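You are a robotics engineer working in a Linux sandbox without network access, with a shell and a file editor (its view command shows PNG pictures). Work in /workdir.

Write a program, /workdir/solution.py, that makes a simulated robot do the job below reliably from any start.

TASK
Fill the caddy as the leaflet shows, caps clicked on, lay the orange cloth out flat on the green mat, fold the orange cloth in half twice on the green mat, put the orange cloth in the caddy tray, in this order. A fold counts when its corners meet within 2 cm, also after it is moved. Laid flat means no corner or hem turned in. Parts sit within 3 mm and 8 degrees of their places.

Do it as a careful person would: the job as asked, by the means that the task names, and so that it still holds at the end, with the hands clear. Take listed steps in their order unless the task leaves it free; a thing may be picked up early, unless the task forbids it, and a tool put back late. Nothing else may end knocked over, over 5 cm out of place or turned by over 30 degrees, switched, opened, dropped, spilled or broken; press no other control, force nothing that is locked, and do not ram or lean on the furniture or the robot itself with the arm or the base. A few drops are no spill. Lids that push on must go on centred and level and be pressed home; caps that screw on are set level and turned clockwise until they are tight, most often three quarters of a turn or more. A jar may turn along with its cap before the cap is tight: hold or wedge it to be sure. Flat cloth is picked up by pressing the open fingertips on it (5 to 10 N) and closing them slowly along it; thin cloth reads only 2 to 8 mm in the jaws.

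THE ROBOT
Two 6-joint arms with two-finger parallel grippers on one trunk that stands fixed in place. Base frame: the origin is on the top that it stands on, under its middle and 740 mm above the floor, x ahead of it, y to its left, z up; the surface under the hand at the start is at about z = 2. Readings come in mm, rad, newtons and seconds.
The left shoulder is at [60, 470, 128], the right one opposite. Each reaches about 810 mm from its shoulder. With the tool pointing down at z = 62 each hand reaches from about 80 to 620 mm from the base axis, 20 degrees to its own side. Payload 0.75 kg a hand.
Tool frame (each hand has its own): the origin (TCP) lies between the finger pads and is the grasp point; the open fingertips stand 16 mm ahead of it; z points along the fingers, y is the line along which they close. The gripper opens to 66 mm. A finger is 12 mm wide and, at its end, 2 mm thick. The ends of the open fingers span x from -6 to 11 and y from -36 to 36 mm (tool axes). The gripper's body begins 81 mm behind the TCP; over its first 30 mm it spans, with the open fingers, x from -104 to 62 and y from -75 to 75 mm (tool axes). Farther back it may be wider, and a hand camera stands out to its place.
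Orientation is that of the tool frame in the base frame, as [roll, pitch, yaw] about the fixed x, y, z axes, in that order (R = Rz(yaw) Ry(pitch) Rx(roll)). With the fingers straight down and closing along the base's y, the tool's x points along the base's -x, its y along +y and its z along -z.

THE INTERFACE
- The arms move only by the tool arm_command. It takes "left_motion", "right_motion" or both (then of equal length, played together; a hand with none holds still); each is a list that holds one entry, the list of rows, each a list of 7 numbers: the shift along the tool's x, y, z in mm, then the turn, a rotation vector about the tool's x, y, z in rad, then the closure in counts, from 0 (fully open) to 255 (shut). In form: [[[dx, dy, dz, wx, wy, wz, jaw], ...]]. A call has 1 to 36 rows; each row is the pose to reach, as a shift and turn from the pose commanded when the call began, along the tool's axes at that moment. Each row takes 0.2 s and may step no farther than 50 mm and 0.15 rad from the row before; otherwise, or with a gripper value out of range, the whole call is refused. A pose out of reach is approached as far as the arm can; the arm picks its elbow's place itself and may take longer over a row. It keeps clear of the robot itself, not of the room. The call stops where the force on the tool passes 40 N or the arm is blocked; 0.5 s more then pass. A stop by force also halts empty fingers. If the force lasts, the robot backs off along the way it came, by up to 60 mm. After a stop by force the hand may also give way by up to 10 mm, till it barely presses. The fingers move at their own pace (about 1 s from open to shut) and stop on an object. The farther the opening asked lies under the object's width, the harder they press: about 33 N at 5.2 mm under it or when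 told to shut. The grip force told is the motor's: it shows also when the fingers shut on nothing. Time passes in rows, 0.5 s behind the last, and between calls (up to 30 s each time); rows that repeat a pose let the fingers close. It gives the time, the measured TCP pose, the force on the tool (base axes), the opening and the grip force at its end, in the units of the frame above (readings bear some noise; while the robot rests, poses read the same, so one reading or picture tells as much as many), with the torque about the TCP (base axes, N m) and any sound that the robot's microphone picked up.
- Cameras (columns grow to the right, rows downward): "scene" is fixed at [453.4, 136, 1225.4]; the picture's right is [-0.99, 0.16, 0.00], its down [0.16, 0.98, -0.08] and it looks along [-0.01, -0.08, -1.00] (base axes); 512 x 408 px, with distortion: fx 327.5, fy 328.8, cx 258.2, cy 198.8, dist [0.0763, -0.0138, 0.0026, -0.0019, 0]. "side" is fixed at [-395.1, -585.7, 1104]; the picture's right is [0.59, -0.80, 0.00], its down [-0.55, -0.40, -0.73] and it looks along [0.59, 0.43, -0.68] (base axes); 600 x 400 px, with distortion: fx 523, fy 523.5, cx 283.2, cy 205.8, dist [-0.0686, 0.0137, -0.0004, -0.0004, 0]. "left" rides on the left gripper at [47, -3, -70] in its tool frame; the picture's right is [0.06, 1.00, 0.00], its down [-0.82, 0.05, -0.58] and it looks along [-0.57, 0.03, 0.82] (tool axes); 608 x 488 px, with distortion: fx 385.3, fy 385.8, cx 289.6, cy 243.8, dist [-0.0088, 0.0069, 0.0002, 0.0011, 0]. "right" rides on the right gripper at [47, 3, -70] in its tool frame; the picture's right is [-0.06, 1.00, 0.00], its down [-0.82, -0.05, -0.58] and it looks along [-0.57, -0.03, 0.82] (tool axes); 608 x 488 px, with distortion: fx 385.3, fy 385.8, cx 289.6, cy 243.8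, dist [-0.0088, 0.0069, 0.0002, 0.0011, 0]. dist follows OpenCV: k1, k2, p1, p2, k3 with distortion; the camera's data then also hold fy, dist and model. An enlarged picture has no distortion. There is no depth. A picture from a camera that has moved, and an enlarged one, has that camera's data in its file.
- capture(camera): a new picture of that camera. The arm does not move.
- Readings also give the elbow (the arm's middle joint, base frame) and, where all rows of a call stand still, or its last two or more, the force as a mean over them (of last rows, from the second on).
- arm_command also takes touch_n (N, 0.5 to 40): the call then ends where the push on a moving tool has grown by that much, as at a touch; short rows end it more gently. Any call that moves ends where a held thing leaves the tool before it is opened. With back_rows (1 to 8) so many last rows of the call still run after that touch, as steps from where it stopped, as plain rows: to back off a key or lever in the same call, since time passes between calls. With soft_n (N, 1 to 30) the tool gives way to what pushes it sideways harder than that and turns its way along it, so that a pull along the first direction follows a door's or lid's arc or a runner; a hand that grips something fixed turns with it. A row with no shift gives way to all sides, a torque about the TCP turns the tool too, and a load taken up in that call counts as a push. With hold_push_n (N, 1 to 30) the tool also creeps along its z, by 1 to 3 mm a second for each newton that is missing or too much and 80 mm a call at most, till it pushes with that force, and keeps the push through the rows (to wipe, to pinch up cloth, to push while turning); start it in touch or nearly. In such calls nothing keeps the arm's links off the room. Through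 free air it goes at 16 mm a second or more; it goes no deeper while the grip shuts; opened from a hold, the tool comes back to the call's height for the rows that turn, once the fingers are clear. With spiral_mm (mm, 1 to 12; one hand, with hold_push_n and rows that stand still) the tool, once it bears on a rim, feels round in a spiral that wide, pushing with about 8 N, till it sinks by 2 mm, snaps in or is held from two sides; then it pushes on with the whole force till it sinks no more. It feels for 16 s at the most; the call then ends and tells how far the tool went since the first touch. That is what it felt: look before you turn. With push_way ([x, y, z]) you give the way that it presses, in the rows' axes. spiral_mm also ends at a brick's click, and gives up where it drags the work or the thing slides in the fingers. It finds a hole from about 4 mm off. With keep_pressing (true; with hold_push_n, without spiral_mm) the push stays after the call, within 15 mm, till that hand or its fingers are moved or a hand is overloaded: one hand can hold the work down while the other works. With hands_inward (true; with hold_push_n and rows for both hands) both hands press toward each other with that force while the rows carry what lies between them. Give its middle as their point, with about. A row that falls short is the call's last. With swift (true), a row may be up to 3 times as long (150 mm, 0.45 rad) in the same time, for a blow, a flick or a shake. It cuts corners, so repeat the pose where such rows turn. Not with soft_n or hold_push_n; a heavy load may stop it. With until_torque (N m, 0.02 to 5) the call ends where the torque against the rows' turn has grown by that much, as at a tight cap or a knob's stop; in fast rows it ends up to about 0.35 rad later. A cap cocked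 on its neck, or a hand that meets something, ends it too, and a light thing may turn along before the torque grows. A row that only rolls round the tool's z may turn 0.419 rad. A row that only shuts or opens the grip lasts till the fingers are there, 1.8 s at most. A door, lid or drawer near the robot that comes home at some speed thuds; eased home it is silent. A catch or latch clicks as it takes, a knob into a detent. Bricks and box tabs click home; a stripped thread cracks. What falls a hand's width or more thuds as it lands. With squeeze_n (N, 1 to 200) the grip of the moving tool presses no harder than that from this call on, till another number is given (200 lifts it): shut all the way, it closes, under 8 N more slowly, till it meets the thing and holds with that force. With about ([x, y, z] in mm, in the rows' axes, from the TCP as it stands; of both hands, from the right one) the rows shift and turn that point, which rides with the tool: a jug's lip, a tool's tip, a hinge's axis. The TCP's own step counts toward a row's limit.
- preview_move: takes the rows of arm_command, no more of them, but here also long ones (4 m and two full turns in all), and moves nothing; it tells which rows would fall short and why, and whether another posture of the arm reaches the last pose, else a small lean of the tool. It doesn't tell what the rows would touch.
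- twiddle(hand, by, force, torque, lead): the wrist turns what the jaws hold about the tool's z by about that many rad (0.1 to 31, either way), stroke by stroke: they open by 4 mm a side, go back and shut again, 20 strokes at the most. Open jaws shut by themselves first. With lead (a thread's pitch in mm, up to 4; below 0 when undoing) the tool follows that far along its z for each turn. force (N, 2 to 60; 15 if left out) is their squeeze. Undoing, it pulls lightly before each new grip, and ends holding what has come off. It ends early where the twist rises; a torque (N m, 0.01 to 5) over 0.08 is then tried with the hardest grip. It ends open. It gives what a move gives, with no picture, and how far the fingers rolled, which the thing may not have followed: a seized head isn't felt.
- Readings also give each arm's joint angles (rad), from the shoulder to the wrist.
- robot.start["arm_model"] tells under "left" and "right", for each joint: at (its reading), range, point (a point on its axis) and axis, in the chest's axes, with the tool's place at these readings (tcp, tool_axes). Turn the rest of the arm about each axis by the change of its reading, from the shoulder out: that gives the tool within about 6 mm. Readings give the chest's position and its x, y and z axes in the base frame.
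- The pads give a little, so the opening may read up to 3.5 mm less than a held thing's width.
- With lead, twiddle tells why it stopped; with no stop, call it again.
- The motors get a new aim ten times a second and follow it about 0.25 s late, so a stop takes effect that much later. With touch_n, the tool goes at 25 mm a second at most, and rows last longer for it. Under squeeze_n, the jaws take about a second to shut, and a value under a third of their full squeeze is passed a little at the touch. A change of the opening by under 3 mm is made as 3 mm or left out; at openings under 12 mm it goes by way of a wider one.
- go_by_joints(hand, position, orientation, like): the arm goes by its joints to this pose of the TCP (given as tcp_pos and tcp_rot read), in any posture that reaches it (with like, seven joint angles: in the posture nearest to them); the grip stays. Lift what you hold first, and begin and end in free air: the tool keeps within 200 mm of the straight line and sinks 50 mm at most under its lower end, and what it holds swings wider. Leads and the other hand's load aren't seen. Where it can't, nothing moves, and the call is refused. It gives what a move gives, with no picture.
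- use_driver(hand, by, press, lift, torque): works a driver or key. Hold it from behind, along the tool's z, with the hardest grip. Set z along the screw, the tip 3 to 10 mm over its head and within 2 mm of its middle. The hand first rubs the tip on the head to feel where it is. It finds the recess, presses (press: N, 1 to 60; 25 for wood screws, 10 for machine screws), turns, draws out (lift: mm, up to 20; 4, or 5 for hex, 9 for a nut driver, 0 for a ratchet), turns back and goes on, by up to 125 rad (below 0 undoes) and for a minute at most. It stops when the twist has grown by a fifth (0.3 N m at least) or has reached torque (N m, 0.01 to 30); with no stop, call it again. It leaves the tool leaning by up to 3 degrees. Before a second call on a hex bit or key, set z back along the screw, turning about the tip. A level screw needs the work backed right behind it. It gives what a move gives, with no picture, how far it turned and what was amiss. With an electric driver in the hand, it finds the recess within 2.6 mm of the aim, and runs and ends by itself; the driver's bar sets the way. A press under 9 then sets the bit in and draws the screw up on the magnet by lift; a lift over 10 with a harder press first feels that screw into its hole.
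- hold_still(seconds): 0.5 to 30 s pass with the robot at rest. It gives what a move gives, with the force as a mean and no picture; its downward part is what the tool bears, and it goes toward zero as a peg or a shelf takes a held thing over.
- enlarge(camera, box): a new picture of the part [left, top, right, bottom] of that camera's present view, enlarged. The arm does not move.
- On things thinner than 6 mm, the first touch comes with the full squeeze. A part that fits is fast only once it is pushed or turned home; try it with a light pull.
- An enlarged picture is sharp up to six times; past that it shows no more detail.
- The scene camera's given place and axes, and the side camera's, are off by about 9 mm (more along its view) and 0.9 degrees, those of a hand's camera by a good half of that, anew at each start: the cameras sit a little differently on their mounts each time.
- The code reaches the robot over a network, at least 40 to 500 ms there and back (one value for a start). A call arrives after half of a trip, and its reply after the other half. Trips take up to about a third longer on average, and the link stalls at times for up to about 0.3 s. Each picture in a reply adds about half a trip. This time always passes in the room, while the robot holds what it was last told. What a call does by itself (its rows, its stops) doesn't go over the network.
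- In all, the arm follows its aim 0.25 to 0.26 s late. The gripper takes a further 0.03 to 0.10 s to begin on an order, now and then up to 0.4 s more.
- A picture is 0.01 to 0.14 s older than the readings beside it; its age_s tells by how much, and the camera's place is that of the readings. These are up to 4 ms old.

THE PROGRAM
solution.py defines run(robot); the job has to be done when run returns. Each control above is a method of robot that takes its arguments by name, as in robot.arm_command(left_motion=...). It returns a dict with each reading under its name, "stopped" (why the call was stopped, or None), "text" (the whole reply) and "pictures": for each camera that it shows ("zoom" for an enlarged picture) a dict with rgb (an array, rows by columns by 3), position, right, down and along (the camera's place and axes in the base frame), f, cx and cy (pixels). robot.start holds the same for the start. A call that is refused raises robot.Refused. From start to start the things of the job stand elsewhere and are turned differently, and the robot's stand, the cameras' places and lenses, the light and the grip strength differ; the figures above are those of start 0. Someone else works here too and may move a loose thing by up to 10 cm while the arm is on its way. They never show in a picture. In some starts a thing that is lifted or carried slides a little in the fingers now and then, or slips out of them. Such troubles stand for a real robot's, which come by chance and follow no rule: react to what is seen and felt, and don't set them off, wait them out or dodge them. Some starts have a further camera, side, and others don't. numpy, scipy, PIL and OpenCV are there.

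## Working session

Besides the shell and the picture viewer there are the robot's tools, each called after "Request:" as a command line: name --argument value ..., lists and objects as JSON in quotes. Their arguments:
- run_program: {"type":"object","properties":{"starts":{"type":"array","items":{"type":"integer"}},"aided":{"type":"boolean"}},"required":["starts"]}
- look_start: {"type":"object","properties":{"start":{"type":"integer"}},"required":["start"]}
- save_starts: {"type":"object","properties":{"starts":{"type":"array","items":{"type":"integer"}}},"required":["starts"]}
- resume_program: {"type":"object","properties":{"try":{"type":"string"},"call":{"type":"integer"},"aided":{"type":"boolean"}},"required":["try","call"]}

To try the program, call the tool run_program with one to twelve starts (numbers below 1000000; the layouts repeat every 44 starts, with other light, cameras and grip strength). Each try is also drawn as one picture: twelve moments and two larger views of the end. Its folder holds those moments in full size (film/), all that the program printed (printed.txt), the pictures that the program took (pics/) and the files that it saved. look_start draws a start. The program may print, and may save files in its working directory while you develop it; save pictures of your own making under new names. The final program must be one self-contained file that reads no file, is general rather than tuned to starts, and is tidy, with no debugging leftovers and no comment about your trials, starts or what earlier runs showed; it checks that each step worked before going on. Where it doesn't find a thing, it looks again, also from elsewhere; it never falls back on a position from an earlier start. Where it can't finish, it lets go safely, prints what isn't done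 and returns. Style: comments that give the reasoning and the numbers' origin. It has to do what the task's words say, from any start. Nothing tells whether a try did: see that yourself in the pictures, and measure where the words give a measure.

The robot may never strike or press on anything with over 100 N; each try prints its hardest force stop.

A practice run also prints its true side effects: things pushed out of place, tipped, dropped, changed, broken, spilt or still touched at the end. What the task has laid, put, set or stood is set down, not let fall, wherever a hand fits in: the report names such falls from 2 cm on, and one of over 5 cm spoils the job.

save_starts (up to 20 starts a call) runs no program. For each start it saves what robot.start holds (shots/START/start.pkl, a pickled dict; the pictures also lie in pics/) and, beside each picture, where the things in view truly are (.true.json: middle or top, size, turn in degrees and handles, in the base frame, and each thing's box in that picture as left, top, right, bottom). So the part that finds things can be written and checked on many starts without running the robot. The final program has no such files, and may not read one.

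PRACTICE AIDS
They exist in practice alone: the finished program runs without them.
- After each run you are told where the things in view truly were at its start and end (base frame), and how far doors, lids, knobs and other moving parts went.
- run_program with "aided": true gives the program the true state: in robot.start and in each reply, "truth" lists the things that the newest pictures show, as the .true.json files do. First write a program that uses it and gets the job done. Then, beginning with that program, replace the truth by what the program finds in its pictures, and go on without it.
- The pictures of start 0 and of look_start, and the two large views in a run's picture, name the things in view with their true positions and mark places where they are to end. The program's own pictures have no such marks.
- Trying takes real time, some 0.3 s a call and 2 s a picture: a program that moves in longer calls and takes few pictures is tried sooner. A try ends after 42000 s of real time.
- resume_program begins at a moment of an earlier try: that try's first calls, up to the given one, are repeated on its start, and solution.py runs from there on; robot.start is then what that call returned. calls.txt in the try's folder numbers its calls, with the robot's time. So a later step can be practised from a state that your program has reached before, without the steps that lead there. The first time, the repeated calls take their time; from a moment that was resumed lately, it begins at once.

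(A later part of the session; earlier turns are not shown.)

```bash
cd /workdir && cat src/c_rig.py
```

```text
# ---------------------------------------------------------------------------
# The robot as a whole: moving its arms to true poses, and looking.
# ---------------------------------------------------------------------------

ROW_TIME, ROWS_A_CALL = 0.2, 36
SHUT, FULL_WIDTH = 255, 66.0
# Views of a point from which an arm's errors can be told apart, as
# (heading away from the arm's own, lean, spin, distance).
CALIBRATION_VIEWS = [(0, 0.0, 0, 400), (0.45, 0.35, 0.3, 280), (0, 0.0, 0.9, 260), (0, 0.55, 0, 270),
                     (-0.45, 0.3, -0.3, 250), (0, 0.0, -0.9, 260)]


def jaw_for(width):
    return int(round(np.clip(SHUT * (1 - width / FULL_WIDTH), 0, SHUT)))


class Rig:
    def __init__(self, robot):
        self.robot = robot
        self.left, self.right = Arm("left", robot.start), Arm("right", robot.start)
        self.arms = (self.left, self.right)
        self.fixed_cameras = [name for name in ("scene", "side") if name in robot.start["pictures"]]
        self.caddy = self.mat = None
        self.surveyed = False

    @property
    def landmarks(self):
        return [self.caddy, self.mat]

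    def rows_for(self, arm, poses):
        """The joints, the command and the commanded way for each of these true poses."""
        plan, q = [], arm.q
        for pose in poses:
            q = arm.joints_for(pose, q)
            if q is None:
                raise Trouble("the %s hand cannot reach %s" % (arm.name, pose[0].round()))
            plan.append(q)
        return plan

    def move(self, paths, speed=190.0, turning=0.55, jaws=None, rest=0, free=True, **options):
        """Takes each arm's tool through its list of true poses along straight lines, in step.

        Speed is in mm/s and turning in rad/s.  `free` says that nothing pushes on the tools, so
        that where they end tells of the joints' friction.
        """
        corners = {arm: [arm.target or arm.pose] + list(path) for arm, path in paths.items()}
        poses = {arm: [] for arm in paths}
        for k in range(len(next(iter(paths.values())))):
            seconds = max(max(length(c[k + 1][0] - c[k][0]) / speed,
                              length(turn_of(c[k][1].T @ c[k + 1][1])) / turning) for c in corners.values())
            count = max(1, int(np.ceil(seconds / ROW_TIME)))
            for arm, c in corners.items():
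                poses[arm] += [between(c[k], c[k + 1], (n + 1) / count) for n in range(count)]
        plans = {arm: self.rows_for(arm, poses[arm] + poses[arm][-1:] * rest) for arm in paths}
        for arm, path in paths.items():
            arm.target = path[-1]
        return self.play(plans, jaws, free, **options)

    def swing(self, goals, jaws=None):
        """Takes each arm to a true pose by turning its joints evenly, which no wrist can snag on."""
        ends = {arm: self.rows_for(arm, [pose])[0] for arm, pose in goals.items()}
        count = 1 + int(max(np.abs(q - arm.q).max() for arm, q in ends.items()) / 0.12)
        for arm, pose in goals.items():
            arm.target = pose
        return self.play({arm: list(np.linspace(arm.q, q, count + 1)[1:]) for arm, q in ends.items()}, jaws)

    def play(self, plans, jaws=None, free=True, **options):
        """Sends each arm through its list of joint readings; returns the last reply."""
        before = {arm: arm.q for arm in plans}
        for arm, jaw in (jaws or {}).items():
            arm.jaw = jaw
        steps = {arm: [(arm.forward(arm.q), arm.aim)] + [(arm.forward(q), arm.command_for(q)) for q in plan]
                 for arm, plan in plans.items()}
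        rows = {arm: [] for arm in plans}
        for k in range(1, len(next(iter(steps.values())))):
            # A row may step 50 mm and 0.15 rad at the most; a longer one is cut up.
            count = 1 + int(max(max(length(s[k][1][0] - s[k - 1][1][0]) / 48,
                                    length(turn_of(s[k - 1][1][1].T @ s[k][1][1])) / 0.135) for s in steps.values()))
            for arm, s in steps.items():
                rows[arm] += [tuple(between(a, b, (n + 1) / count) for a, b in zip(s[k - 1], s[k]))
                              for n in range(count)]
        first, total = 0, len(next(iter(rows.values())))
        while first < total:
            # Beyond 1.4 rad from a call's start, rotation vectors step farther than their turns do.
            last = first + 1
            while last < min(total, first + ROWS_A_CALL) and all(
                    length(turn_of(arm.aim[1].T @ rows[arm][last][1][1])) < 1.4 for arm in rows):
                last += 1
            reply = self.send({arm: rows[arm][first:last] for arm in rows}, **options)
            first = total if reply["stopped"] else last
        for arm in plans:
            if free and not reply["stopped"]:
                arm.learn(before[arm])
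            else:
                arm.aim_known = False
        return reply

    def send(self, rows, **options):
        """One call.  Rows are (reading expected, pose commanded) for each arm."""
        motions = {}
        for arm, steps in rows.items():
            position, axes = arm.aim
            motions[arm.name + "_motion"] = [[[*map(float, axes.T @ (aim[0] - position)),
                                               *map(float, turn_of(axes.T @ aim[1])), arm.jaw] for _, aim in steps]]
        reply = self.robot.arm_command(**motions, **options)
        for arm in self.arms:
            arm.read(reply)
        for arm, steps in rows.items():
            arm.aim = steps[-1][1]
            if reply["stopped"] or "hold_push_n" in options:
                # The robot has put the command where the tool got to, which only the readings tell.
                expected, aim = min(steps, key=lambda step: length(step[0][0] - arm.reading[0])
                                    + 100 * length(turn_of(step[0][1].T @ arm.reading[1])))
                arm.aim = (aim[0] + arm.reading[0] - expected[0], aim[1])
                arm.goal, arm.target, arm.aim_known = arm.q, None, False
        return reply

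    def stay(self, jaws, rows=1, **options):
        """Works the fingers and leaves the commanded poses as they are."""
        for arm, jaw in jaws.items():
            arm.jaw = jaw
        return self.send({arm: [(arm.reading, arm.aim)] * rows for arm in jaws}, **options)

    def settle(self, arms, within=1.5, tries=3):
        """Repeats the last pose until the tools stand that near to it."""
        for _ in range(tries):
            off = [arm for arm in arms if length(arm.pose[0] - arm.target[0]) > within]
            if not off:
                return
            for arm in off:
                arm.goal = arm.q
            self.move({arm: [arm.target] for arm in off})

    def picture(self, arm):
        """A picture from the hand's camera, with the pose that the camera truly has."""
        camera = Camera(self.robot.capture(camera=arm.name)["pictures"][arm.name])
        arm.read_camera(camera)
        return camera.placed(*arm.eye(arm.pose))

    def learn_from(self, arm, camera):
        """Refines the arm's errors by the landmarks in its newest picture, and places that anew."""
        span, slack = (0.14, 15) if not arm.sightings else (0.05, 8) if len(arm.sightings) < 4 else (0.012, 3)
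        seen = Sighting(camera, self.landmarks, span, slack)
        if seen.good:
            arm.sightings.append((arm.q, seen))
            calibrate(self.arms, self.landmarks, 0.01 if self.surveyed else 100)
        return camera.placed(*arm.eye(arm.pose))

    def look(self, arm):
        return self.learn_from(arm, self.picture(arm))

    def view_of(self, arm, point, aside=0.0, lean=0.0, spin=0.0, distance=300.0, high=0.2):
        """The tool's pose that shows the point `high` rad above the picture's middle, clear of the fingers."""
        axes = tool_axes(arm.heading(point) + aside, lean, spin)
        sight = axes @ arm.mount[1] @ unit([0, -np.tan(high), 1])
        return np.asarray(point) - distance * sight - axes @ arm.mount[0], axes

    def home(self, arm):
        """A pose above the table in front of the arm's shoulder, out of the other arm's way."""
        inward = -np.sign(arm.shoulder[1])
        return at_height(arm.shoulder + 250 * level(0.3 * inward), 280), tool_axes(0.3 * inward)

    def go_home(self, arms):
        self.move({arm: [(at_height(arm.pose[0], max(arm.pose[0][2], 240)), arm.pose[1])] for arm in arms})
        self.swing({arm: self.home(arm) for arm in arms})

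    def find_station(self, rough):
        """Finds caddy and mat with the left hand's camera.  The caddy so found anchors the frame."""
        for view in CALIBRATION_VIEWS:
            self.swing({self.left: self.view_of(self.left, at_height(rough.place, 10) - 30 * Y, *view[:3], 400)})
            camera = self.picture(self.left)
            self.caddy = find_caddy(camera)
            seen = self.caddy and Sighting(camera, [self.caddy], 0.1, 25)
            self.mat = seen and seen.good and find_mat(seen.camera, self.caddy)
            if self.mat:
                self.mat.loose = 8.0
                self.learn_from(self.left, camera)
                return
        raise Trouble("the caddy and the mat were not found")

    def survey(self):
        """Finds the mat and the caddy, and calibrates both arms on them."""
        self.go_home(self.arms)
        for name in self.fixed_cameras:
            rough = find_caddy(Camera(self.robot.capture(camera=name)["pictures"][name]))
            if rough:
                break
        else:
            raise Trouble("no fixed camera shows the caddy")
        self.find_station(rough)
        for arm in self.arms:
            # The caddy has the most edges; where it is out of reach, the arm's side of the mat serves.
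            middle = self.mat.world([0, np.sign(arm.shoulder[1]) * 130, 0])
            point = self.caddy.world([90, -50, 10]) if arm is self.left else self.mat.world([60, 90, 0])
            pictures = []
            for view in CALIBRATION_VIEWS[arm is self.left:]:
                poses = [self.view_of(arm, target, *view) for target in (point, middle)]
                self.swing({arm: poses[0] if arm.reaches(poses[0], 0.6) else poses[1]})
                pictures.append(self.look(arm).rgb)
            # The last view is of the mat alone, against which the black fingertips stand out.
            self.swing({arm: self.view_of(arm, middle, 0, 0.15, 0, 300)})
            camera = self.picture(arm)
            arm.tips = find_tips(arm, pictures + [camera.rgb])
            self.learn_from(arm, camera)
            if len(arm.sightings) < 4 or arm.tips is None:
                raise Trouble("the %s hand's camera could not be calibrated" % arm.name)
            self.swing({arm: self.home(arm)})
            self.mat.loose = 0.5
        self.surveyed = True
```

```bash
cd /workdir && cat src/b_sight.py
```

```text
# ---------------------------------------------------------------------------
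# Seeing: colours, the mat and the caddy as landmarks, and the arms' calibration on them.
# ---------------------------------------------------------------------------

# Sizes as measured in pictures.  The caddy's own x runs from its tray to its row of wells.
MAT_HALF, MAT_TOP = np.array([175.0, 210.0]), 2.0
CADDY_HALF, CADDY_TOP, CADDY_FLOOR = np.array([131.0, 100.0]), 24.0, 4.0
TRAY_MIDDLE, TRAY_HALF = np.array([-31.0, 0.0, CADDY_FLOOR]), 96.0
WELLS = {1: (96.0, 68.0, 15.6), 2: (96.0, 14.0, 19.6), 3: (96.0, -34.0, 7.6), 4: (96.0, -72.0, 9.6)}
# The corner of each open fingertip that is nearest to the camera, in the tool's axes.
TIP_CORNERS = np.array([[8.0, -33.3, 16.0], [8.0, 33.3, 16.0]])
BRIGHTER, LESS_GREEN, LESS_SLATE = range(3)


def hsv(rgb):
    """Hue in degrees, saturation from 0 to 1 and value from 0 to 255, with the grain smoothed."""
    planes = cv2.cvtColor(cv2.GaussianBlur(rgb.astype(np.float32), (0, 0), 0.7), cv2.COLOR_RGB2HSV)
    return planes[..., 0], planes[..., 1], planes[..., 2]


def orange(rgb):
    hue, saturation, value = hsv(rgb)
    return (hue > 14) & (hue < 42) & (saturation > 0.45) & (value > 22)


def green(rgb):
    hue, saturation, value = hsv(rgb)
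    return (hue > 105) & (hue < 168) & (saturation > 0.24) & (value > 45)


def foreign(rgb):
    """Whatever is bright but neither the mat's green nor the blue of table and caddy."""
    hue, saturation, value = hsv(rgb)
    odd = (value > 75) & ((hue < 100) | (hue > 250) | (saturation < 0.09))
    return cv2.morphologyEx(odd.astype(np.uint8), cv2.MORPH_OPEN, np.ones((3, 3))) > 0


def grown(mask, pixels):
    return cv2.dilate(mask.astype(np.uint8), np.ones((2 * pixels + 1,) * 2, np.uint8)) > 0


def robot_mask(rgb):
    """The robot's fingers and links: near black, and reaching in from the picture's border."""
    smooth = cv2.GaussianBlur(rgb.astype(np.float32), (0, 0), 1.0)
    dark = (smooth.max(2) < 62) & (np.abs(smooth[..., 2] - smooth[..., 0]) < 12)
    labels = cv2.connectedComponents(cv2.morphologyEx(dark.astype(np.uint8), cv2.MORPH_OPEN, np.ones((7, 7))))[1]
    border = np.r_[labels[0], labels[-1], labels[:, 0], labels[:, -1]]
    return np.isin(labels, border[border > 0])


def straight_edge(first, last, outward, cue):
    """Rows of point, direction, outward normal and cue, one for every 6 mm of an edge."""
    first, last = np.array(first, float), np.array(last, float)
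    count = int(length(last - first) / 6)
    points = first + (last - first) * ((np.arange(count) + 0.5) / count)[:, None]
    return np.c_[points, np.tile(np.r_[unit(last - first), outward, cue], (count, 1))]


def round_edge(centre, radius, cue):
    outward = np.array([level(angle) for angle in np.linspace(0, 2 * np.pi, 28, endpoint=False)])
    return np.c_[centre + radius * outward, np.cross(Z, outward), outward, np.full(len(outward), cue)]


def sides(centre, half, inset):
    """A rectangle's sides, less its rounded corners, as (first, last, outward)."""
    for out, along in ((X, Y), (-X, Y), (Y, X), (-Y, X)):
        middle = centre + out * (np.abs(out[:2]) @ half)
        reach = along * (along[:2] @ half - inset)
        yield middle - reach, middle + reach, out


class Landmark:
    """A thing of known shape that lies on the table at place = (x, y, turn)."""

    def __init__(self, place):
        self.place = np.array(place, float)
        self.loose = 0.2

    @property
    def spread(self):
        """How far its true place may be from `place`."""
        return self.loose * np.array([1, 1, 1 / 200])

    @property
    def axes(self):
        return turn(Z * self.place[2])

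    def world(self, points, place=None):
        place = self.place if place is None else place
        return np.asarray(points, float) @ turn(Z * place[2]).T + at_height(place, 0)

    def world_edges(self, rows, place=None):
        return np.c_[self.world(rows[:, :3], place), rows[:, 3:6] @ self.axes.T, rows[:, 6:9] @ self.axes.T, rows[:, 9]]

    def own(self, points):
        return (np.asarray(points, float) - at_height(self.place, 0)) @ self.axes

    @staticmethod
    def outline(eye, half, top, cue):
        """Seen from outside, a side's outline is its foot; from inside, its top."""
        edges = []
        for first, last, out in sides(np.zeros(3), half, 12):
            rise = Z * top * ((eye - first) @ out < 0)
            edges.append(straight_edge(first + rise, last + rise, out, cue))
        return edges


class Mat(Landmark):
    def __init__(self, place, caddy):
        super().__init__(place)
        self.caddy = caddy

    def edges(self, eye):
        rows = np.vstack(self.outline(self.own(eye), MAT_HALF, MAT_TOP, LESS_GREEN))
        # The caddy hides an edge whose line of sight passes below its top.
        points = self.world(rows[:, :3])
        passing = self.caddy.own(points + (eye - points) * CADDY_TOP / eye[2])
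        return rows[np.any(np.abs(passing[:, :2]) > CADDY_HALF + 3 + self.loose, 1)]


class Caddy(Landmark):
    def __init__(self, place):
        super().__init__(place)
        self.empty = set(WELLS)

    def well(self, number):
        return self.world(at_height(WELLS[number], CADDY_TOP))

    def edges(self, eye):
        eye = self.own(eye)
        # The side next to the mat is left out: the mat's far stronger edge would be taken for it.
        edges = self.outline(eye, CADDY_HALF, CADDY_TOP, LESS_SLATE)[:3]
        edges += [round_edge(at_height(WELLS[n], CADDY_TOP), WELLS[n][2], BRIGHTER) for n in sorted(self.empty)]
        # A rim of the tray shows only against its own wall, which lies in shade.
        edges += [straight_edge(first, last, out, BRIGHTER)
                  for first, last, out in sides(at_height(TRAY_MIDDLE, CADDY_TOP), np.full(2, TRAY_HALF), 6)
                  if (eye - first) @ out < -17]
        return np.vstack(edges)


def cue_images(rgb):
    """One image for each kind of edge, each rising outward across such an edge by about 0.3."""
    r, g, b = np.moveaxis(cv2.GaussianBlur(rgb.astype(np.float32), (0, 0), 1.0), 2, 0)
    return np.array([(r + g + b) / 330, (b - g) / 60, (2 * g - r - b) / 60])


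def edge_normals(camera, rows):
    pixels = camera.project(rows[:, :3])
    along = unit(camera.project(rows[:, :3] + 0.5 * rows[:, 3:6]) - pixels)
    normals = along[:, ::-1] * [-1, 1]
    outward = camera.project(rows[:, :3] + 0.5 * rows[:, 6:9]) - pixels
    return pixels, normals * np.sign((outward * normals).sum(1))[:, None]


def find_edges(camera, cues, hidden, rows, reach):
    """For each edge row the steepest rise of its cue within `reach` pixels across it."""
    pixels, normals = edge_normals(camera, rows)
    steps = np.arange(-reach - 1, reach + 1.01, 0.5)
    spots = pixels[:, None] + steps[:, None] * normals[:, None]
    profiles = np.choose(rows[:, 9:10].astype(int), [sample(cue, spots) for cue in cues])
    covered = sample(hidden.astype(np.uint8), spots, 0)[:, 1:-1] > 0
    rises, steps = (profiles[:, 2:] - profiles[:, :-2]) * ~covered, steps[1:-1]
    best = np.argmax(np.sqrt(np.maximum(rises, 0)) * (1 - 0.5 * (steps / reach) ** 2), 1).clip(1, len(steps) - 2)
    before, peak, after = (rises[np.arange(len(best)), best + k] for k in (-1, 0, 1))
    shift = steps[best] + 0.5 * np.clip(0.5 * (before - after) / np.minimum(before - 2 * peak + after, -1e-6), -1, 1)
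    shown = camera.sees(rows[:, :3]) & ~covered[:, len(steps) // 2]
    return shown, shown & (peak > 0.015) & (np.abs(shift) < reach - 0.5), pixels + shift[:, None] * normals, normals


def best_turn(camera, cues, hidden, rows, span):
    """The turn of the camera, up to `span` about each axis, that lays the edges best on the picture."""
    slopes = np.array([[cv2.GaussianBlur(cv2.Sobel(cue, cv2.CV_32F, *d) * ~hidden, (0, 0), 3.0)
                        for d in ((1, 0), (0, 1))] for cue in cues])
    rows = rows[camera.sees(rows[:, :3], -60)][::2]
    if len(rows) == 0:
        return np.zeros(3)
    normals = edge_normals(camera, rows)[1]
    pans = np.arange(-span, span + 1e-6, 0.013)
    turns = np.array([(a, b, c) for a in pans for b in pans for c in np.arange(-span, span + 1e-6, 0.035)])
    turns[:, 2] -= turns[:, 2].mean()
    turned = np.einsum("tij,pi->tpj", Rotation.from_rotvec(turns).as_matrix(),
                       (rows[:, :3] - camera.position) @ camera.axes)
    pixels = camera.placed(np.zeros(3), np.eye(3)).project(turned).round().astype(int)
    inside = np.all((pixels >= 0) & (pixels < hidden.shape[::-1]), -1)
    column, row = np.moveaxis(pixels * inside[..., None], -1, 0)
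    cue = rows[:, 9].astype(int)
    rise = slopes[cue, 0, row, column] * normals[:, 0] + slopes[cue, 1, row, column] * normals[:, 1]
    return camera.axes @ turns[np.argmax((rise.clip(-0.15, 0.15) * inside).sum(1))]


def slopes(function, values, steps):
    """The function's derivatives by each of its values, as columns."""
    base = function(values)
    return np.array([(function(values + step * one) - base) / step for one, step in zip(np.eye(len(values)), steps)]).T


class Sighting:
    """A picture laid on the landmarks' edges, and what that tells of the camera's pose and their places.

    The camera may be turned by `span` and shifted by `slack` from where it is thought to be.
    """

    def __init__(self, camera, landmarks, span, slack):
        cues = cue_images(camera.rgb)
        hidden = grown(robot_mask(camera.rgb) | orange(camera.rgb), 5) | grown(foreign(camera.rgb), 3)
        own = [mark.edges(camera.position) for mark in landmarks]
        spread = np.r_[[slack] * 3, [span + 0.01] * 3, np.ravel([mark.spread for mark in landmarks])]

        def edges(change):
            return np.vstack([mark.world_edges(rows, mark.place + shift)
                              for mark, rows, shift in zip(landmarks, own, change[6:].reshape(-1, 3))])

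        def misses(change):
            return ((camera.nudged(change).project(edges(change)[found, :3]) - pixels[found]) * normals[found]).sum(1)

        change = np.zeros(len(spread))
        if span > 0.015:
            change[3:6] = best_turn(camera, cues, hidden, edges(change), span)
        for reach in (14, 10, 7, 4, 3) if span > 0.015 else (7, 4, 3):
            shown, found, pixels, normals = find_edges(camera.nudged(change), cues, hidden, edges(change), reach)
            # The weak pull toward what was expected settles whatever few edges leave open.
            change = least_squares(lambda c: np.r_[misses(c), c / spread], change, loss="soft_l1",
                                   f_scale=reach / 6, x_scale=spread).x
        found[found] = np.abs(misses(change)) < 1.0
        self.camera, self.change = camera.nudged(change), change
        self.places = np.ravel([mark.place for mark in landmarks]) + change[6:]
        self.count, self.share = found.sum(), found.sum() / max(1, shown.sum())
        self.good = self.count >= 50 and self.share >= 0.7
        self.debug = (edges(change), shown, found, pixels)
        if self.good:
            # The matches are boiled down to a few equations.  Neighbours err together, so each
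            # counts as good to a pixel; and the arm's model fits any one pose to 0.3 mm and 1 mrad.
            rows = np.linalg.qr(np.c_[slopes(misses, change, spread * 1e-3), misses(change)], mode="r")[:-1]
            wobble = rows[:, :6] * np.repeat([0.3, 0.001], 3)
            self.equations = np.linalg.solve(np.linalg.cholesky(np.eye(len(rows)) + wobble @ wobble.T), rows)


def find_tips(arm, pictures):
    """The open fingertips' corners in the picture; the brightest of several views hides the room."""
    image = np.max([cv2.GaussianBlur(rgb[..., 1].astype(np.float32), (0, 0), 0.8) for rgb in pictures], 0)
    lens = arm.lens.placed(*arm.mount)
    tips = []
    for corner, expected in zip(TIP_CORNERS, lens.project(TIP_CORNERS)):
        left, top = expected.round().astype(int) - 65
        window = image[top:top + 130, left:left + 130]
        dark, bright = np.percentile(window, [3, 70])
        labels = cv2.connectedComponents((window < dark + 0.4 * (bright - dark)).astype(np.uint8))[1]
        rows, columns = np.nonzero(labels == np.bincount(labels[-10:].ravel(), minlength=2)[1:].argmax() + 1)
        if len(rows) == 0:
            return None
        best = np.argmax(-np.sign(corner[1]) * columns - rows)
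        tips.append([columns[best] + left, rows[best] + top])
    # The tips lie side by side and 66 mm apart, whatever the error of the mount.
    apart = np.diff(lens.on_plane(tips, TIP_CORNERS[0, 2]), axis=0)[0]
    return np.array(tips, float) if abs(apart[0]) < 2 and abs(apart[1] - 66) < 12 else None


def calibrate(arms, landmarks, loose):
    """Fits the arms' errors to all their sightings, and the landmarks' places within `loose` mm."""
    size = len(ERROR_SPREAD)
    spread = np.r_[np.tile(ERROR_SPREAD, len(arms)), np.tile(loose * np.array([1, 1, 1 / 600]), len(landmarks))]
    expected = np.r_[np.zeros(size * len(arms)), np.ravel([mark.place for mark in landmarks])]
    for _ in range(6):
        places = np.ravel([mark.place for mark in landmarks])
        values = np.r_[np.ravel([arm.errors for arm in arms]), places]
        matrix, misses = [np.diag(1 / spread)], [(values - expected) / spread]
        for k, arm in enumerate(arms):
            for q, seen in arm.sightings:
                position, axes = arm.eye(arm.truly(q))
                miss = seen.equations @ np.r_[position - seen.camera.position, turn_of(axes @ seen.camera.axes.T),
                                              places - seen.places, 1]
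                rows = np.zeros((len(miss), len(values)))
                rows[:, k * size:(k + 1) * size] = seen.equations[:, :6] @ arm.eye_slopes(q)
                rows[:, -len(places):] = seen.equations[:, 6:-1]
                # A picture that disagrees with the others has locked on wrong edges: it counts less.
                weight = 1 / np.sqrt(1 + miss @ miss / 30)
                matrix.append(weight * rows)
                misses.append(weight * miss)
            if arm.tips is not None:
                def tip_misses(errors):
                    return (arm.lens.placed(*arm.true_mount(errors)).project(TIP_CORNERS) - arm.tips).ravel() / 2

                rows = np.zeros((4, len(values)))
                rows[:, k * size:(k + 1) * size] = slopes(tip_misses, arm.errors, ERROR_SPREAD * 1e-3)
                matrix.append(rows)
                misses.append(tip_misses(arm.errors))
        values = values - spread * np.linalg.lstsq(np.vstack(matrix) * spread, np.concatenate(misses), rcond=None)[0]
        for k, arm in enumerate(arms):
            arm.errors = values[k * size:(k + 1) * size]
        for mark, place in zip(landmarks, values[-len(places):].reshape(-1, 3)):
            mark.place = place


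def plan_view(camera, image, place, half, cell, z):
    """An image as it lies on the plane at height z around a place; rows go along its x."""
    x, y = (np.arange(-h, h + cell / 2, cell) for h in half)
    points = Landmark(place).world(np.stack(np.broadcast_arrays(x[:, None], y[None], z), -1))
    return sample(image.astype(np.float32), camera.project(points)) * camera.sees(points, 0), points


def find_rectangle(camera, evidence, half, z):
    """The place on the table where a rectangle of this size covers the most evidence, and its mean."""
    best = (-1.0, None)
    for angle in np.arange(-0.2, 0.201, 0.02):
        view, points = plan_view(camera, evidence, (400, 0, angle), (400, 700), 3.0, z)
        inner = cv2.blur(view, tuple(int(h * 2 / 3) for h in half[::-1]), borderType=cv2.BORDER_CONSTANT)
        cell = np.unravel_index(np.argmax(inner), inner.shape)
        if inner[cell] > best[0]:
            best = (inner[cell], np.r_[points[cell][:2], angle])
    return best


def blue(rgb):
    """The table or the caddy."""
    hue, saturation, value = hsv(rgb)
    return (hue > 185) & (hue < 245) & (saturation > 0.08) & (value > 40)


def find_mat(camera, caddy):
    share, place = find_rectangle(camera, 1.0 * green(camera.rgb) - blue(camera.rgb), MAT_HALF, MAT_TOP)
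    return Mat(place, caddy) if share > 0.1 else None


def find_caddy(camera):
    """The caddy is a darker, redder blue than the table."""
    hue, _, value = hsv(camera.rgb)
    bluish = blue(camera.rgb) & ~grown(robot_mask(camera.rgb), 2)
    if bluish.sum() < 500:
        return None
    slate = bluish & (hue > 211) & (value < 0.75 * np.percentile(value[bluish], 85))
    share, place = find_rectangle(camera, 2.0 * slate - bluish - green(camera.rgb), CADDY_HALF, CADDY_TOP / 2)
    return Caddy(place) if share > 0.3 else None
```

```bash
cd /workdir && cat src/dev.py x3.py off.py smoke.py; grep -n "TEXT" runs/010_start1/out.txt | cut -c1-420 | tail -12
```

```text
# ---- dev only ----
import builtins, pickle, time, traceback
np.set_printoptions(suppress=True,linewidth=200,precision=1)
def print(*a):
    with open('out.txt','a') as f: builtins.print(*a,file=f)
class Spy:
    def __init__(s,robot):
        s._r=robot; s.start=robot.start; s.Refused=robot.Refused; s.log=[]; s.t0=time.time(); s.last=robot.start; s.truth={}; s.npic=0; s.quiet=False
        s.note(robot.start); s.my=s.truth['green mat']['top'][1] if 'green mat' in s.truth else None
    def note(s,r):
        T=r.get('truth') or []
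        for t in (T['things'] if isinstance(T,dict) else T): s.truth[t['name']]=t
    def __getattr__(s,k):
        f=getattr(s._r,k)
        def g(**kw):
            r=f(**kw); s.note(r)
            d={a:v for a,v in r.items() if a!='pictures'}; d.update(call=k,kw=kw,wall=time.time()-s.t0); s.log.append(d)
            if 'time_s' in r: s.last=r
            if k=='arm_command' and not s.quiet:
                o={a:v for a,v in kw.items() if 'motion' not in a}
                for h in ('left','right'):
                    if h+'_motion' in kw:
                        arm=getattr(DEV['rig'],h); arm.read(r); p=arm.pose[0]; m=kw[h+'_motion'][0]
                        print(f"  #{len(s.log)} t={r['time_s']} w={time.time()-s.t0:.0f} {h[0]} n={len(m)} jaw={m[-1][6]} p={p} err={(p-arm.target[0]) if arm.target else ''} F={r[h+'_wrist_force']} wd={r[h+'_width']} {o or ''}")
                x=r['text'].split('time_s')[0].strip()
                if r['stopped'] or len(x)>40: print('     TEXT',x[:400])
                if 'sound' in r: print('     SOUND',r['sound'])
            return r
        return g
DEV={}
def tw(p):
    """true base frame -> my frame"""
    rig=DEV['rig']; return rig.mat.world(np.array(p,float)-[374,rig.robot.my,0])
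def tcloth(tag=''):
    c=DEV['rig'].robot.truth['orange cloth']; C=tw(c['own_corners'])
    if tag: print('  CLOTH',tag,C.round().astype(int).tolist(),c['lies_open'],c['top_z'])
    return C
def film(name,P,half=260):
    rig=DEV['rig']; r=rig.robot
    if name not in rig.fixed_cameras: return
    c=Camera(r.start['pictures'][name]); u=c.project(np.array(P,float)); k=half*c.focus[0]/c.depth(P); H,W=c.rgb.shape[:2]
    r.enlarge(camera=name,box=[int(v) for v in (max(0,u[0]-k*W/H),max(0,u[1]-k),min(W,u[0]+k*W/H),min(H,u[1]+k))])
_lf=Rig.learn_from
def _learn_from(self,arm,camera):
    n=len(arm.sightings); c=_lf(self,arm,camera)
    if len(arm.sightings)>n:
        s=arm.sightings[-1][1]; d=s.change[:3]+np.cross(s.change[3:6],arm.pose[0]-s.camera.position)
        print(f'  #{len(self.robot.log)} sight {arm.name} n={s.count} share={s.share:.2f} tip moved {d} rot {length(s.change[3:6])*57.3:.2f}')
    else: print(f'  #{len(self.robot.log)} no sighting {arm.name}')
    return c
Rig.learn_from=_learn_from
def dev_run(robot,job):
    spy=Spy(robot); rig=DEV['rig']=Rig(spy)
    try: job(rig)
    except Exception: print(traceback.format_exc())
    finally: pickle.dump(spy.log,open('log.pkl','wb'))
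def pinch(rig,a,c,inward,var,deep):
    b=bearing(inward)+(np.pi/2 if var%2==0 else 0)
    hd=a.heading(c); b=hd+wrap(2*(b-hd))/2
    R=tool_axes(b); P=at_height(c+inward*deep,0)-R[:,0]*3
    rig.move({a:[(at_height(P,110),R),(at_height(P,28),R)]},jaws={a:jaw_for(50 if var%2==0 else 32)}); rig.settle([a])
    rig.move({a:[(at_height(P,5),R)]},speed=20,touch_n=4,free=False)
    rig.stay({a:a.jaw},rows=2,hold_push_n=6)
    rig.stay({a:SHUT},rows=4,hold_push_n=6); tcloth('shut')
    return P,R
def job(rig):
    r=rig.robot; r.quiet=True; rig.survey(); a=rig.right; L=rig.left; r.quiet=False
    C=tcloth('start'); mid=tw(r.truth['orange cloth']['centre'])
    rig.swing({a:rig.view_of(a,at_height(mid,20),0,-0.1,0,300,.25)}); cam=rig.look(a); C=tcloth()
    m=orange(cam.rgb); c=C[1]
    v,P=plan_view(cam,m,(c[0],c[1],0),(30,30),1.,1.5); near=(v>.5)&(length(P-c)<28); inward=unit(at_height(P[near].mean(0)-c,0))
    var=VAR(r); print('VAR',var,'along' if var%2==0 else 'across')
    P,R=pinch(rig,a,c,inward,var,6 if var%2==0 else 20)
    rig.move({a:[(at_height(P,60),R)]},speed=80,free=False)
    H=rig.mat.world([-80,-90,435]); hd=a.heading(H); spin=wrap(bearing(-R[:,0])-hd)
    rig.move({a:[(at_height(P,200),R),(H,tool_axes(hd,0.5,-spin))]},rest=3); C=tcloth('hang'); print('rel',(C-a.pose[0]).round().tolist())
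    film('side',H-Z*200)
    rig.swing({L:rig.view_of(L,H-Z*250,0,0.75,0,380,.05)}); rig.picture(L); C=tcloth('hang')
    # turn a neighbour corner toward the left shoulder
    want=L.heading(H)+np.pi; best=None
    for k in (0,2):
        d=wrap(want-bearing(C[k]-H)); s=-spin-d; out=length((C[k]-H)[:2]); sc=abs(d)*20-out+(1000 if abs(wrap(s))>2.6 else 0)
        if best is None or sc<best[0]: best=(sc,k,wrap(s))
    _,k,s=best; print('take',k,'spin',-spin,'->',s)
    rig.move({a:[(H,tool_axes(hd,0.5,x)) for x in np.linspace(-spin,s,4)[1:]]},rest=4); rig.picture(L); C=tcloth('turned'); print('rel',(C-a.pose[0]).round().tolist()); rig.picture(a)
    film('side',H-Z*200)
    lean=0.75 if var<2 else 1.45
    c=C[k]; g=L.heading(c); g+=np.clip(wrap(bearing(H-c)-g),-.3,.3); RL=tool_axes(g,lean); G=c+level(g)*10+Z*12-RL[:,2]*3-RL[:,0]*3
    rig.swing({L:(G-level(g)*90,RL)}); rig.picture(L); C=tcloth('near'); G+=C[k]-c
    rig.move({L:[(G,RL)]},speed=100); rig.picture(L); tcloth('at')
    rig.stay({L:SHUT},rows=2); rig.picture(L); C=tcloth('got'); print('corner in tool',L.pose[1].T@(C[k]-L.pose[0]),'edge',length(C[k]-C[1]))
    film('side',H-Z*200)
    W=length(L.pose[0]-a.pose[0]); print('W',W)
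    def both(x,z,w,lean=.3,ll=None):
        pl,pr=rig.mat.world([x,w/2,z]),rig.mat.world([x,-w/2,z])
        return {L:(pl,tool_axes(L.heading(pl),lean if ll is None else ll)),a:(pr,tool_axes(a.heading(pr),lean,SP))}
    SP=s
    g1=both(-130,340,W-30,.5); rig.move({h:[p] for h,p in g1.items()},speed=120,rest=2); tcloth('spread'); film('side',rig.mat.world([-130,0,200])); film('scene',rig.mat.world([-130,0,200])); rig.picture(L); rig.picture(a)
    g1=both(-130,340,W,.5); rig.move({h:[p] for h,p in g1.items()},speed=60,rest=2); tcloth('taut'); film('side',rig.mat.world([-130,0,200]))
    path=[both(-200,300,W-5,.4),both(-150,250,W-5,.4),both(60,50,W-5,.4),both(120,24,W-5,.4)]
    rig.move({h:[g[h] for g in path] for h in rig.arms},speed=120); tcloth('laid'); film('side',rig.mat.world([0,0,0])); rig.picture(L); rig.picture(a)
    rig.stay({L:jaw_for(30),a:jaw_for(30)},rows=2); g=both(110,120,W+20,.4); rig.move({h:[g[h]] for h in rig.arms},speed=120); rig.go_home(rig.arms); tcloth('free'); film('scene',rig.mat.world([0,0,0]))
def VAR(r): return {0:0,1:2,2:1,3:3,4:0,8:1}.get(START(r),0)
def START(r): return {(521,206):0,(573,208):1,(657,304):2,(657,239):3,(591,235):4,(603,230):8}.get(tuple(int(v) for v in [t for t in r.start['truth'] if t['name']=='screen spray'][0]['centre'][:2]))
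def run(robot): dev_run(robot,job)
# offline helpers
import pickle,glob,sys,time,json,os
exec(''.join(open(f).read() for f in sorted(glob.glob('/workdir/src/[a-z]_*.py'))))
np.set_printoptions(suppress=True,linewidth=200,precision=1)
def pic(f):
    d=json.load(open(f[:-4]+'.json')); d['rgb']=cv2.imread(f)[...,::-1].copy(); return d
class Fake:
    def __init__(s,run):
        st=int(run.split('start')[1]); s.start=pickle.load(open(f'/workdir/shots/{st%44}/start.pkl','rb')); s.log=pickle.load(open(run+'/log.pkl','rb'))
        s.files=[f for f in sorted(glob.glob(run+'/pics/*.png')) if not os.path.basename(f).startswith('000_')]
        T=json.load(open(f'/workdir/shots/{st%44}/pics/000_scene.true.json')); T=T['things'] if isinstance(T,dict) else T
        s.my=[t for t in T if t['name']=='green mat'][0]['top'][1]
    def shots(s):
        last=s.start; k=0
        for n,l in enumerate(s.log):
            if l['call'] in('capture','enlarge'):
                yield n+1,l['kw']['camera'],l['call'],s.files[k],last,l; k+=1
            else: last=l
def overlay(seen):
    im=seen.camera.rgb[...,::-1].copy(); E,shown,found,px=seen.debug
    for u,s,f in zip(seen.camera.project(E[:,:3]),shown,found):
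        if s: cv2.circle(im,tuple((u*8).astype(int).tolist()),8,(0,255,255) if f else (0,0,255),-1,cv2.LINE_AA,3)
    return im
def replay(run,upto=33,verbose=False):
    F=Fake(run); rig=Rig(F); pics={'left':[],'right':[]}; o=[]
    for n,cam,call,f,last,l in F.shots():
        if cam not in pics or call!='capture' or n>upto: continue
        arm=getattr(rig,cam); arm.read(last); c=Camera(pic(f)); arm.read_camera(c); c=c.placed(*arm.eye(arm.pose)); pics[cam].append(c.rgb)
        if not rig.mat:
            rig.caddy=find_caddy(c); seen=Sighting(c,[rig.caddy],0.1,25); rig.mat=find_mat(seen.camera, rig.caddy); rig.mat.loose=8.
        if cam=='right': rig.mat.loose=.5
        if len(pics[cam])==7: arm.tips=find_tips(arm,pics[cam])
        k=len(arm.sightings); rig.learn_from(arm,c)
        if len(arm.sightings)>k:
            s=arm.sightings[-1][1]; d=s.change[:3]+np.cross(s.change[3:6],arm.pose[0]-s.camera.position); o.append(f'{length(d):.1f}/{s.share:.2f}'.replace('/0.','/.').replace('/1.00',''))
        else: o.append('X')
    rig.surveyed=True
    if verbose: print(run[5:],' '.join(o),'\n    mat',(rig.mat.place-[374,F.my,0])*[1,1,57.3],'rel',rig.mat.own(at_height(rig.caddy.place,0))[:2],((rig.caddy.place[2]-rig.mat.place[2])*57.3).round(2))
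    return F,rig
# smoke.py RUN N : runs solution.py against N replayed calls of RUN, then an ideal kinematic mock
import sys,os,pickle,glob,json,copy,cv2,numpy as np
from scipy.spatial.transform import Rotation as Rot
run,N=os.path.abspath(sys.argv[1]),int(sys.argv[2])
G={}; exec(compile(open('/workdir/solution.py').read(),'solution.py','exec'),G)
def pic(f):
    d=json.load(open(f[:-4]+'.json')); d['rgb']=cv2.imread(f)[...,::-1].copy(); return d
class Mock:
    class Refused(Exception): pass
    def __init__(s):
        st=int(run.split('start')[1])%44; s.start=pickle.load(open(f'/workdir/shots/{st}/start.pkl','rb')); s.log=pickle.load(open(run+'/log.pkl','rb')); s.n=0
        s.start['truth']=json.load(open(f'/workdir/shots/{st}/pics/000_scene.true.json')); s.start['truth']=s.start['truth']['things'] if isinstance(s.start['truth'],dict) else s.start['truth']
        s.files=[f for f in sorted(glob.glob(run+'/pics/*.png')) if not os.path.basename(f).startswith('000_')]; s.last=s.start; s.pics=dict(s.start['pictures']); s.arm={h:G['Arm'](h,s.start) for h in('left','right')}; s.cmd=None
    def replay(s,k):
        s.n+=1
        if s.n>min(N,len(s.log)): return None
        l=dict(s.log[s.n-1])
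        if l['call']!=k: print('replay diverged at',s.n,k,l['call']); s.n=10**6; return None
        if k in('capture','enlarge'):
            p=pic(s.files.pop(0)); c=l['kw']['camera']; l['pictures']={c if k=='capture' else 'zoom':p}
            if k=='capture': s.pics[c]=p
        else: s.last=l
        return l
    def capture(s,camera):
        r=s.replay('capture')
        if r: return r
        p=dict(s.pics[camera])
        if camera in s.arm:
            a=s.arm[camera]; a.read(s.last); P,R=a.reading; M=R@a.mount[1]; p.update(position=P+R@a.mount[0],right=M[:,0],down=M[:,1],along=M[:,2])
        return {'pictures':{camera:p},'stopped':None,'text':''}
    def enlarge(s,camera,box):
        r=s.replay('enlarge')
        if r: return r
        assert box[2]>box[0] and box[3]>box[1],box
        return {'pictures':{'zoom':s.capture(camera)['pictures'][camera]},'stopped':None,'text':''}
    def hold_still(s,seconds): return s.replay('hold_still') or s.last
    def arm_command(s,**kw):
        for h in s.arm:
            if h+'_motion' in kw:
                m=np.array(kw[h+'_motion'][0]); d=np.diff(np.r_[np.zeros((1,7)),m],axis=0)
                assert len(m)<=36 and np.linalg.norm(d[:,:3],axis=1).max()<=50 and np.linalg.norm(d[:,3:6],axis=1).max()<=.15,('row limit',len(m),np.linalg.norm(d[:,:3],axis=1).max(),np.linalg.norm(d[:,3:6],axis=1).max())
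        r=s.replay('arm_command')
        if r: return r
        r=dict(s.last); r.update(stopped=None,text='',time_s=round(r['time_s']+.5+.2*len(m),1))
        for h,a in s.arm.items():
            if h+'_motion' in kw:
                A=getattr(G['DEV']['rig'],h); m=kw[h+'_motion'][0][-1]; q=A.goal; P,R=a.forward(q)
                r[h+'_tcp_pos']=P; r[h+'_tcp_rot']=Rot.from_matrix(R).as_euler('xyz'); r[h+'_joint angles']=np.insert(q*a.signs,2,0); r[h+'_width']=max(2,round(66*(1-m[6]/255),1))
        s.last=r; return r
os.makedirs('/tmp/smoke',exist_ok=True); os.chdir('/tmp/smoke'); open('out.txt','w')
G['run'](Mock())
23:     TEXT 
```

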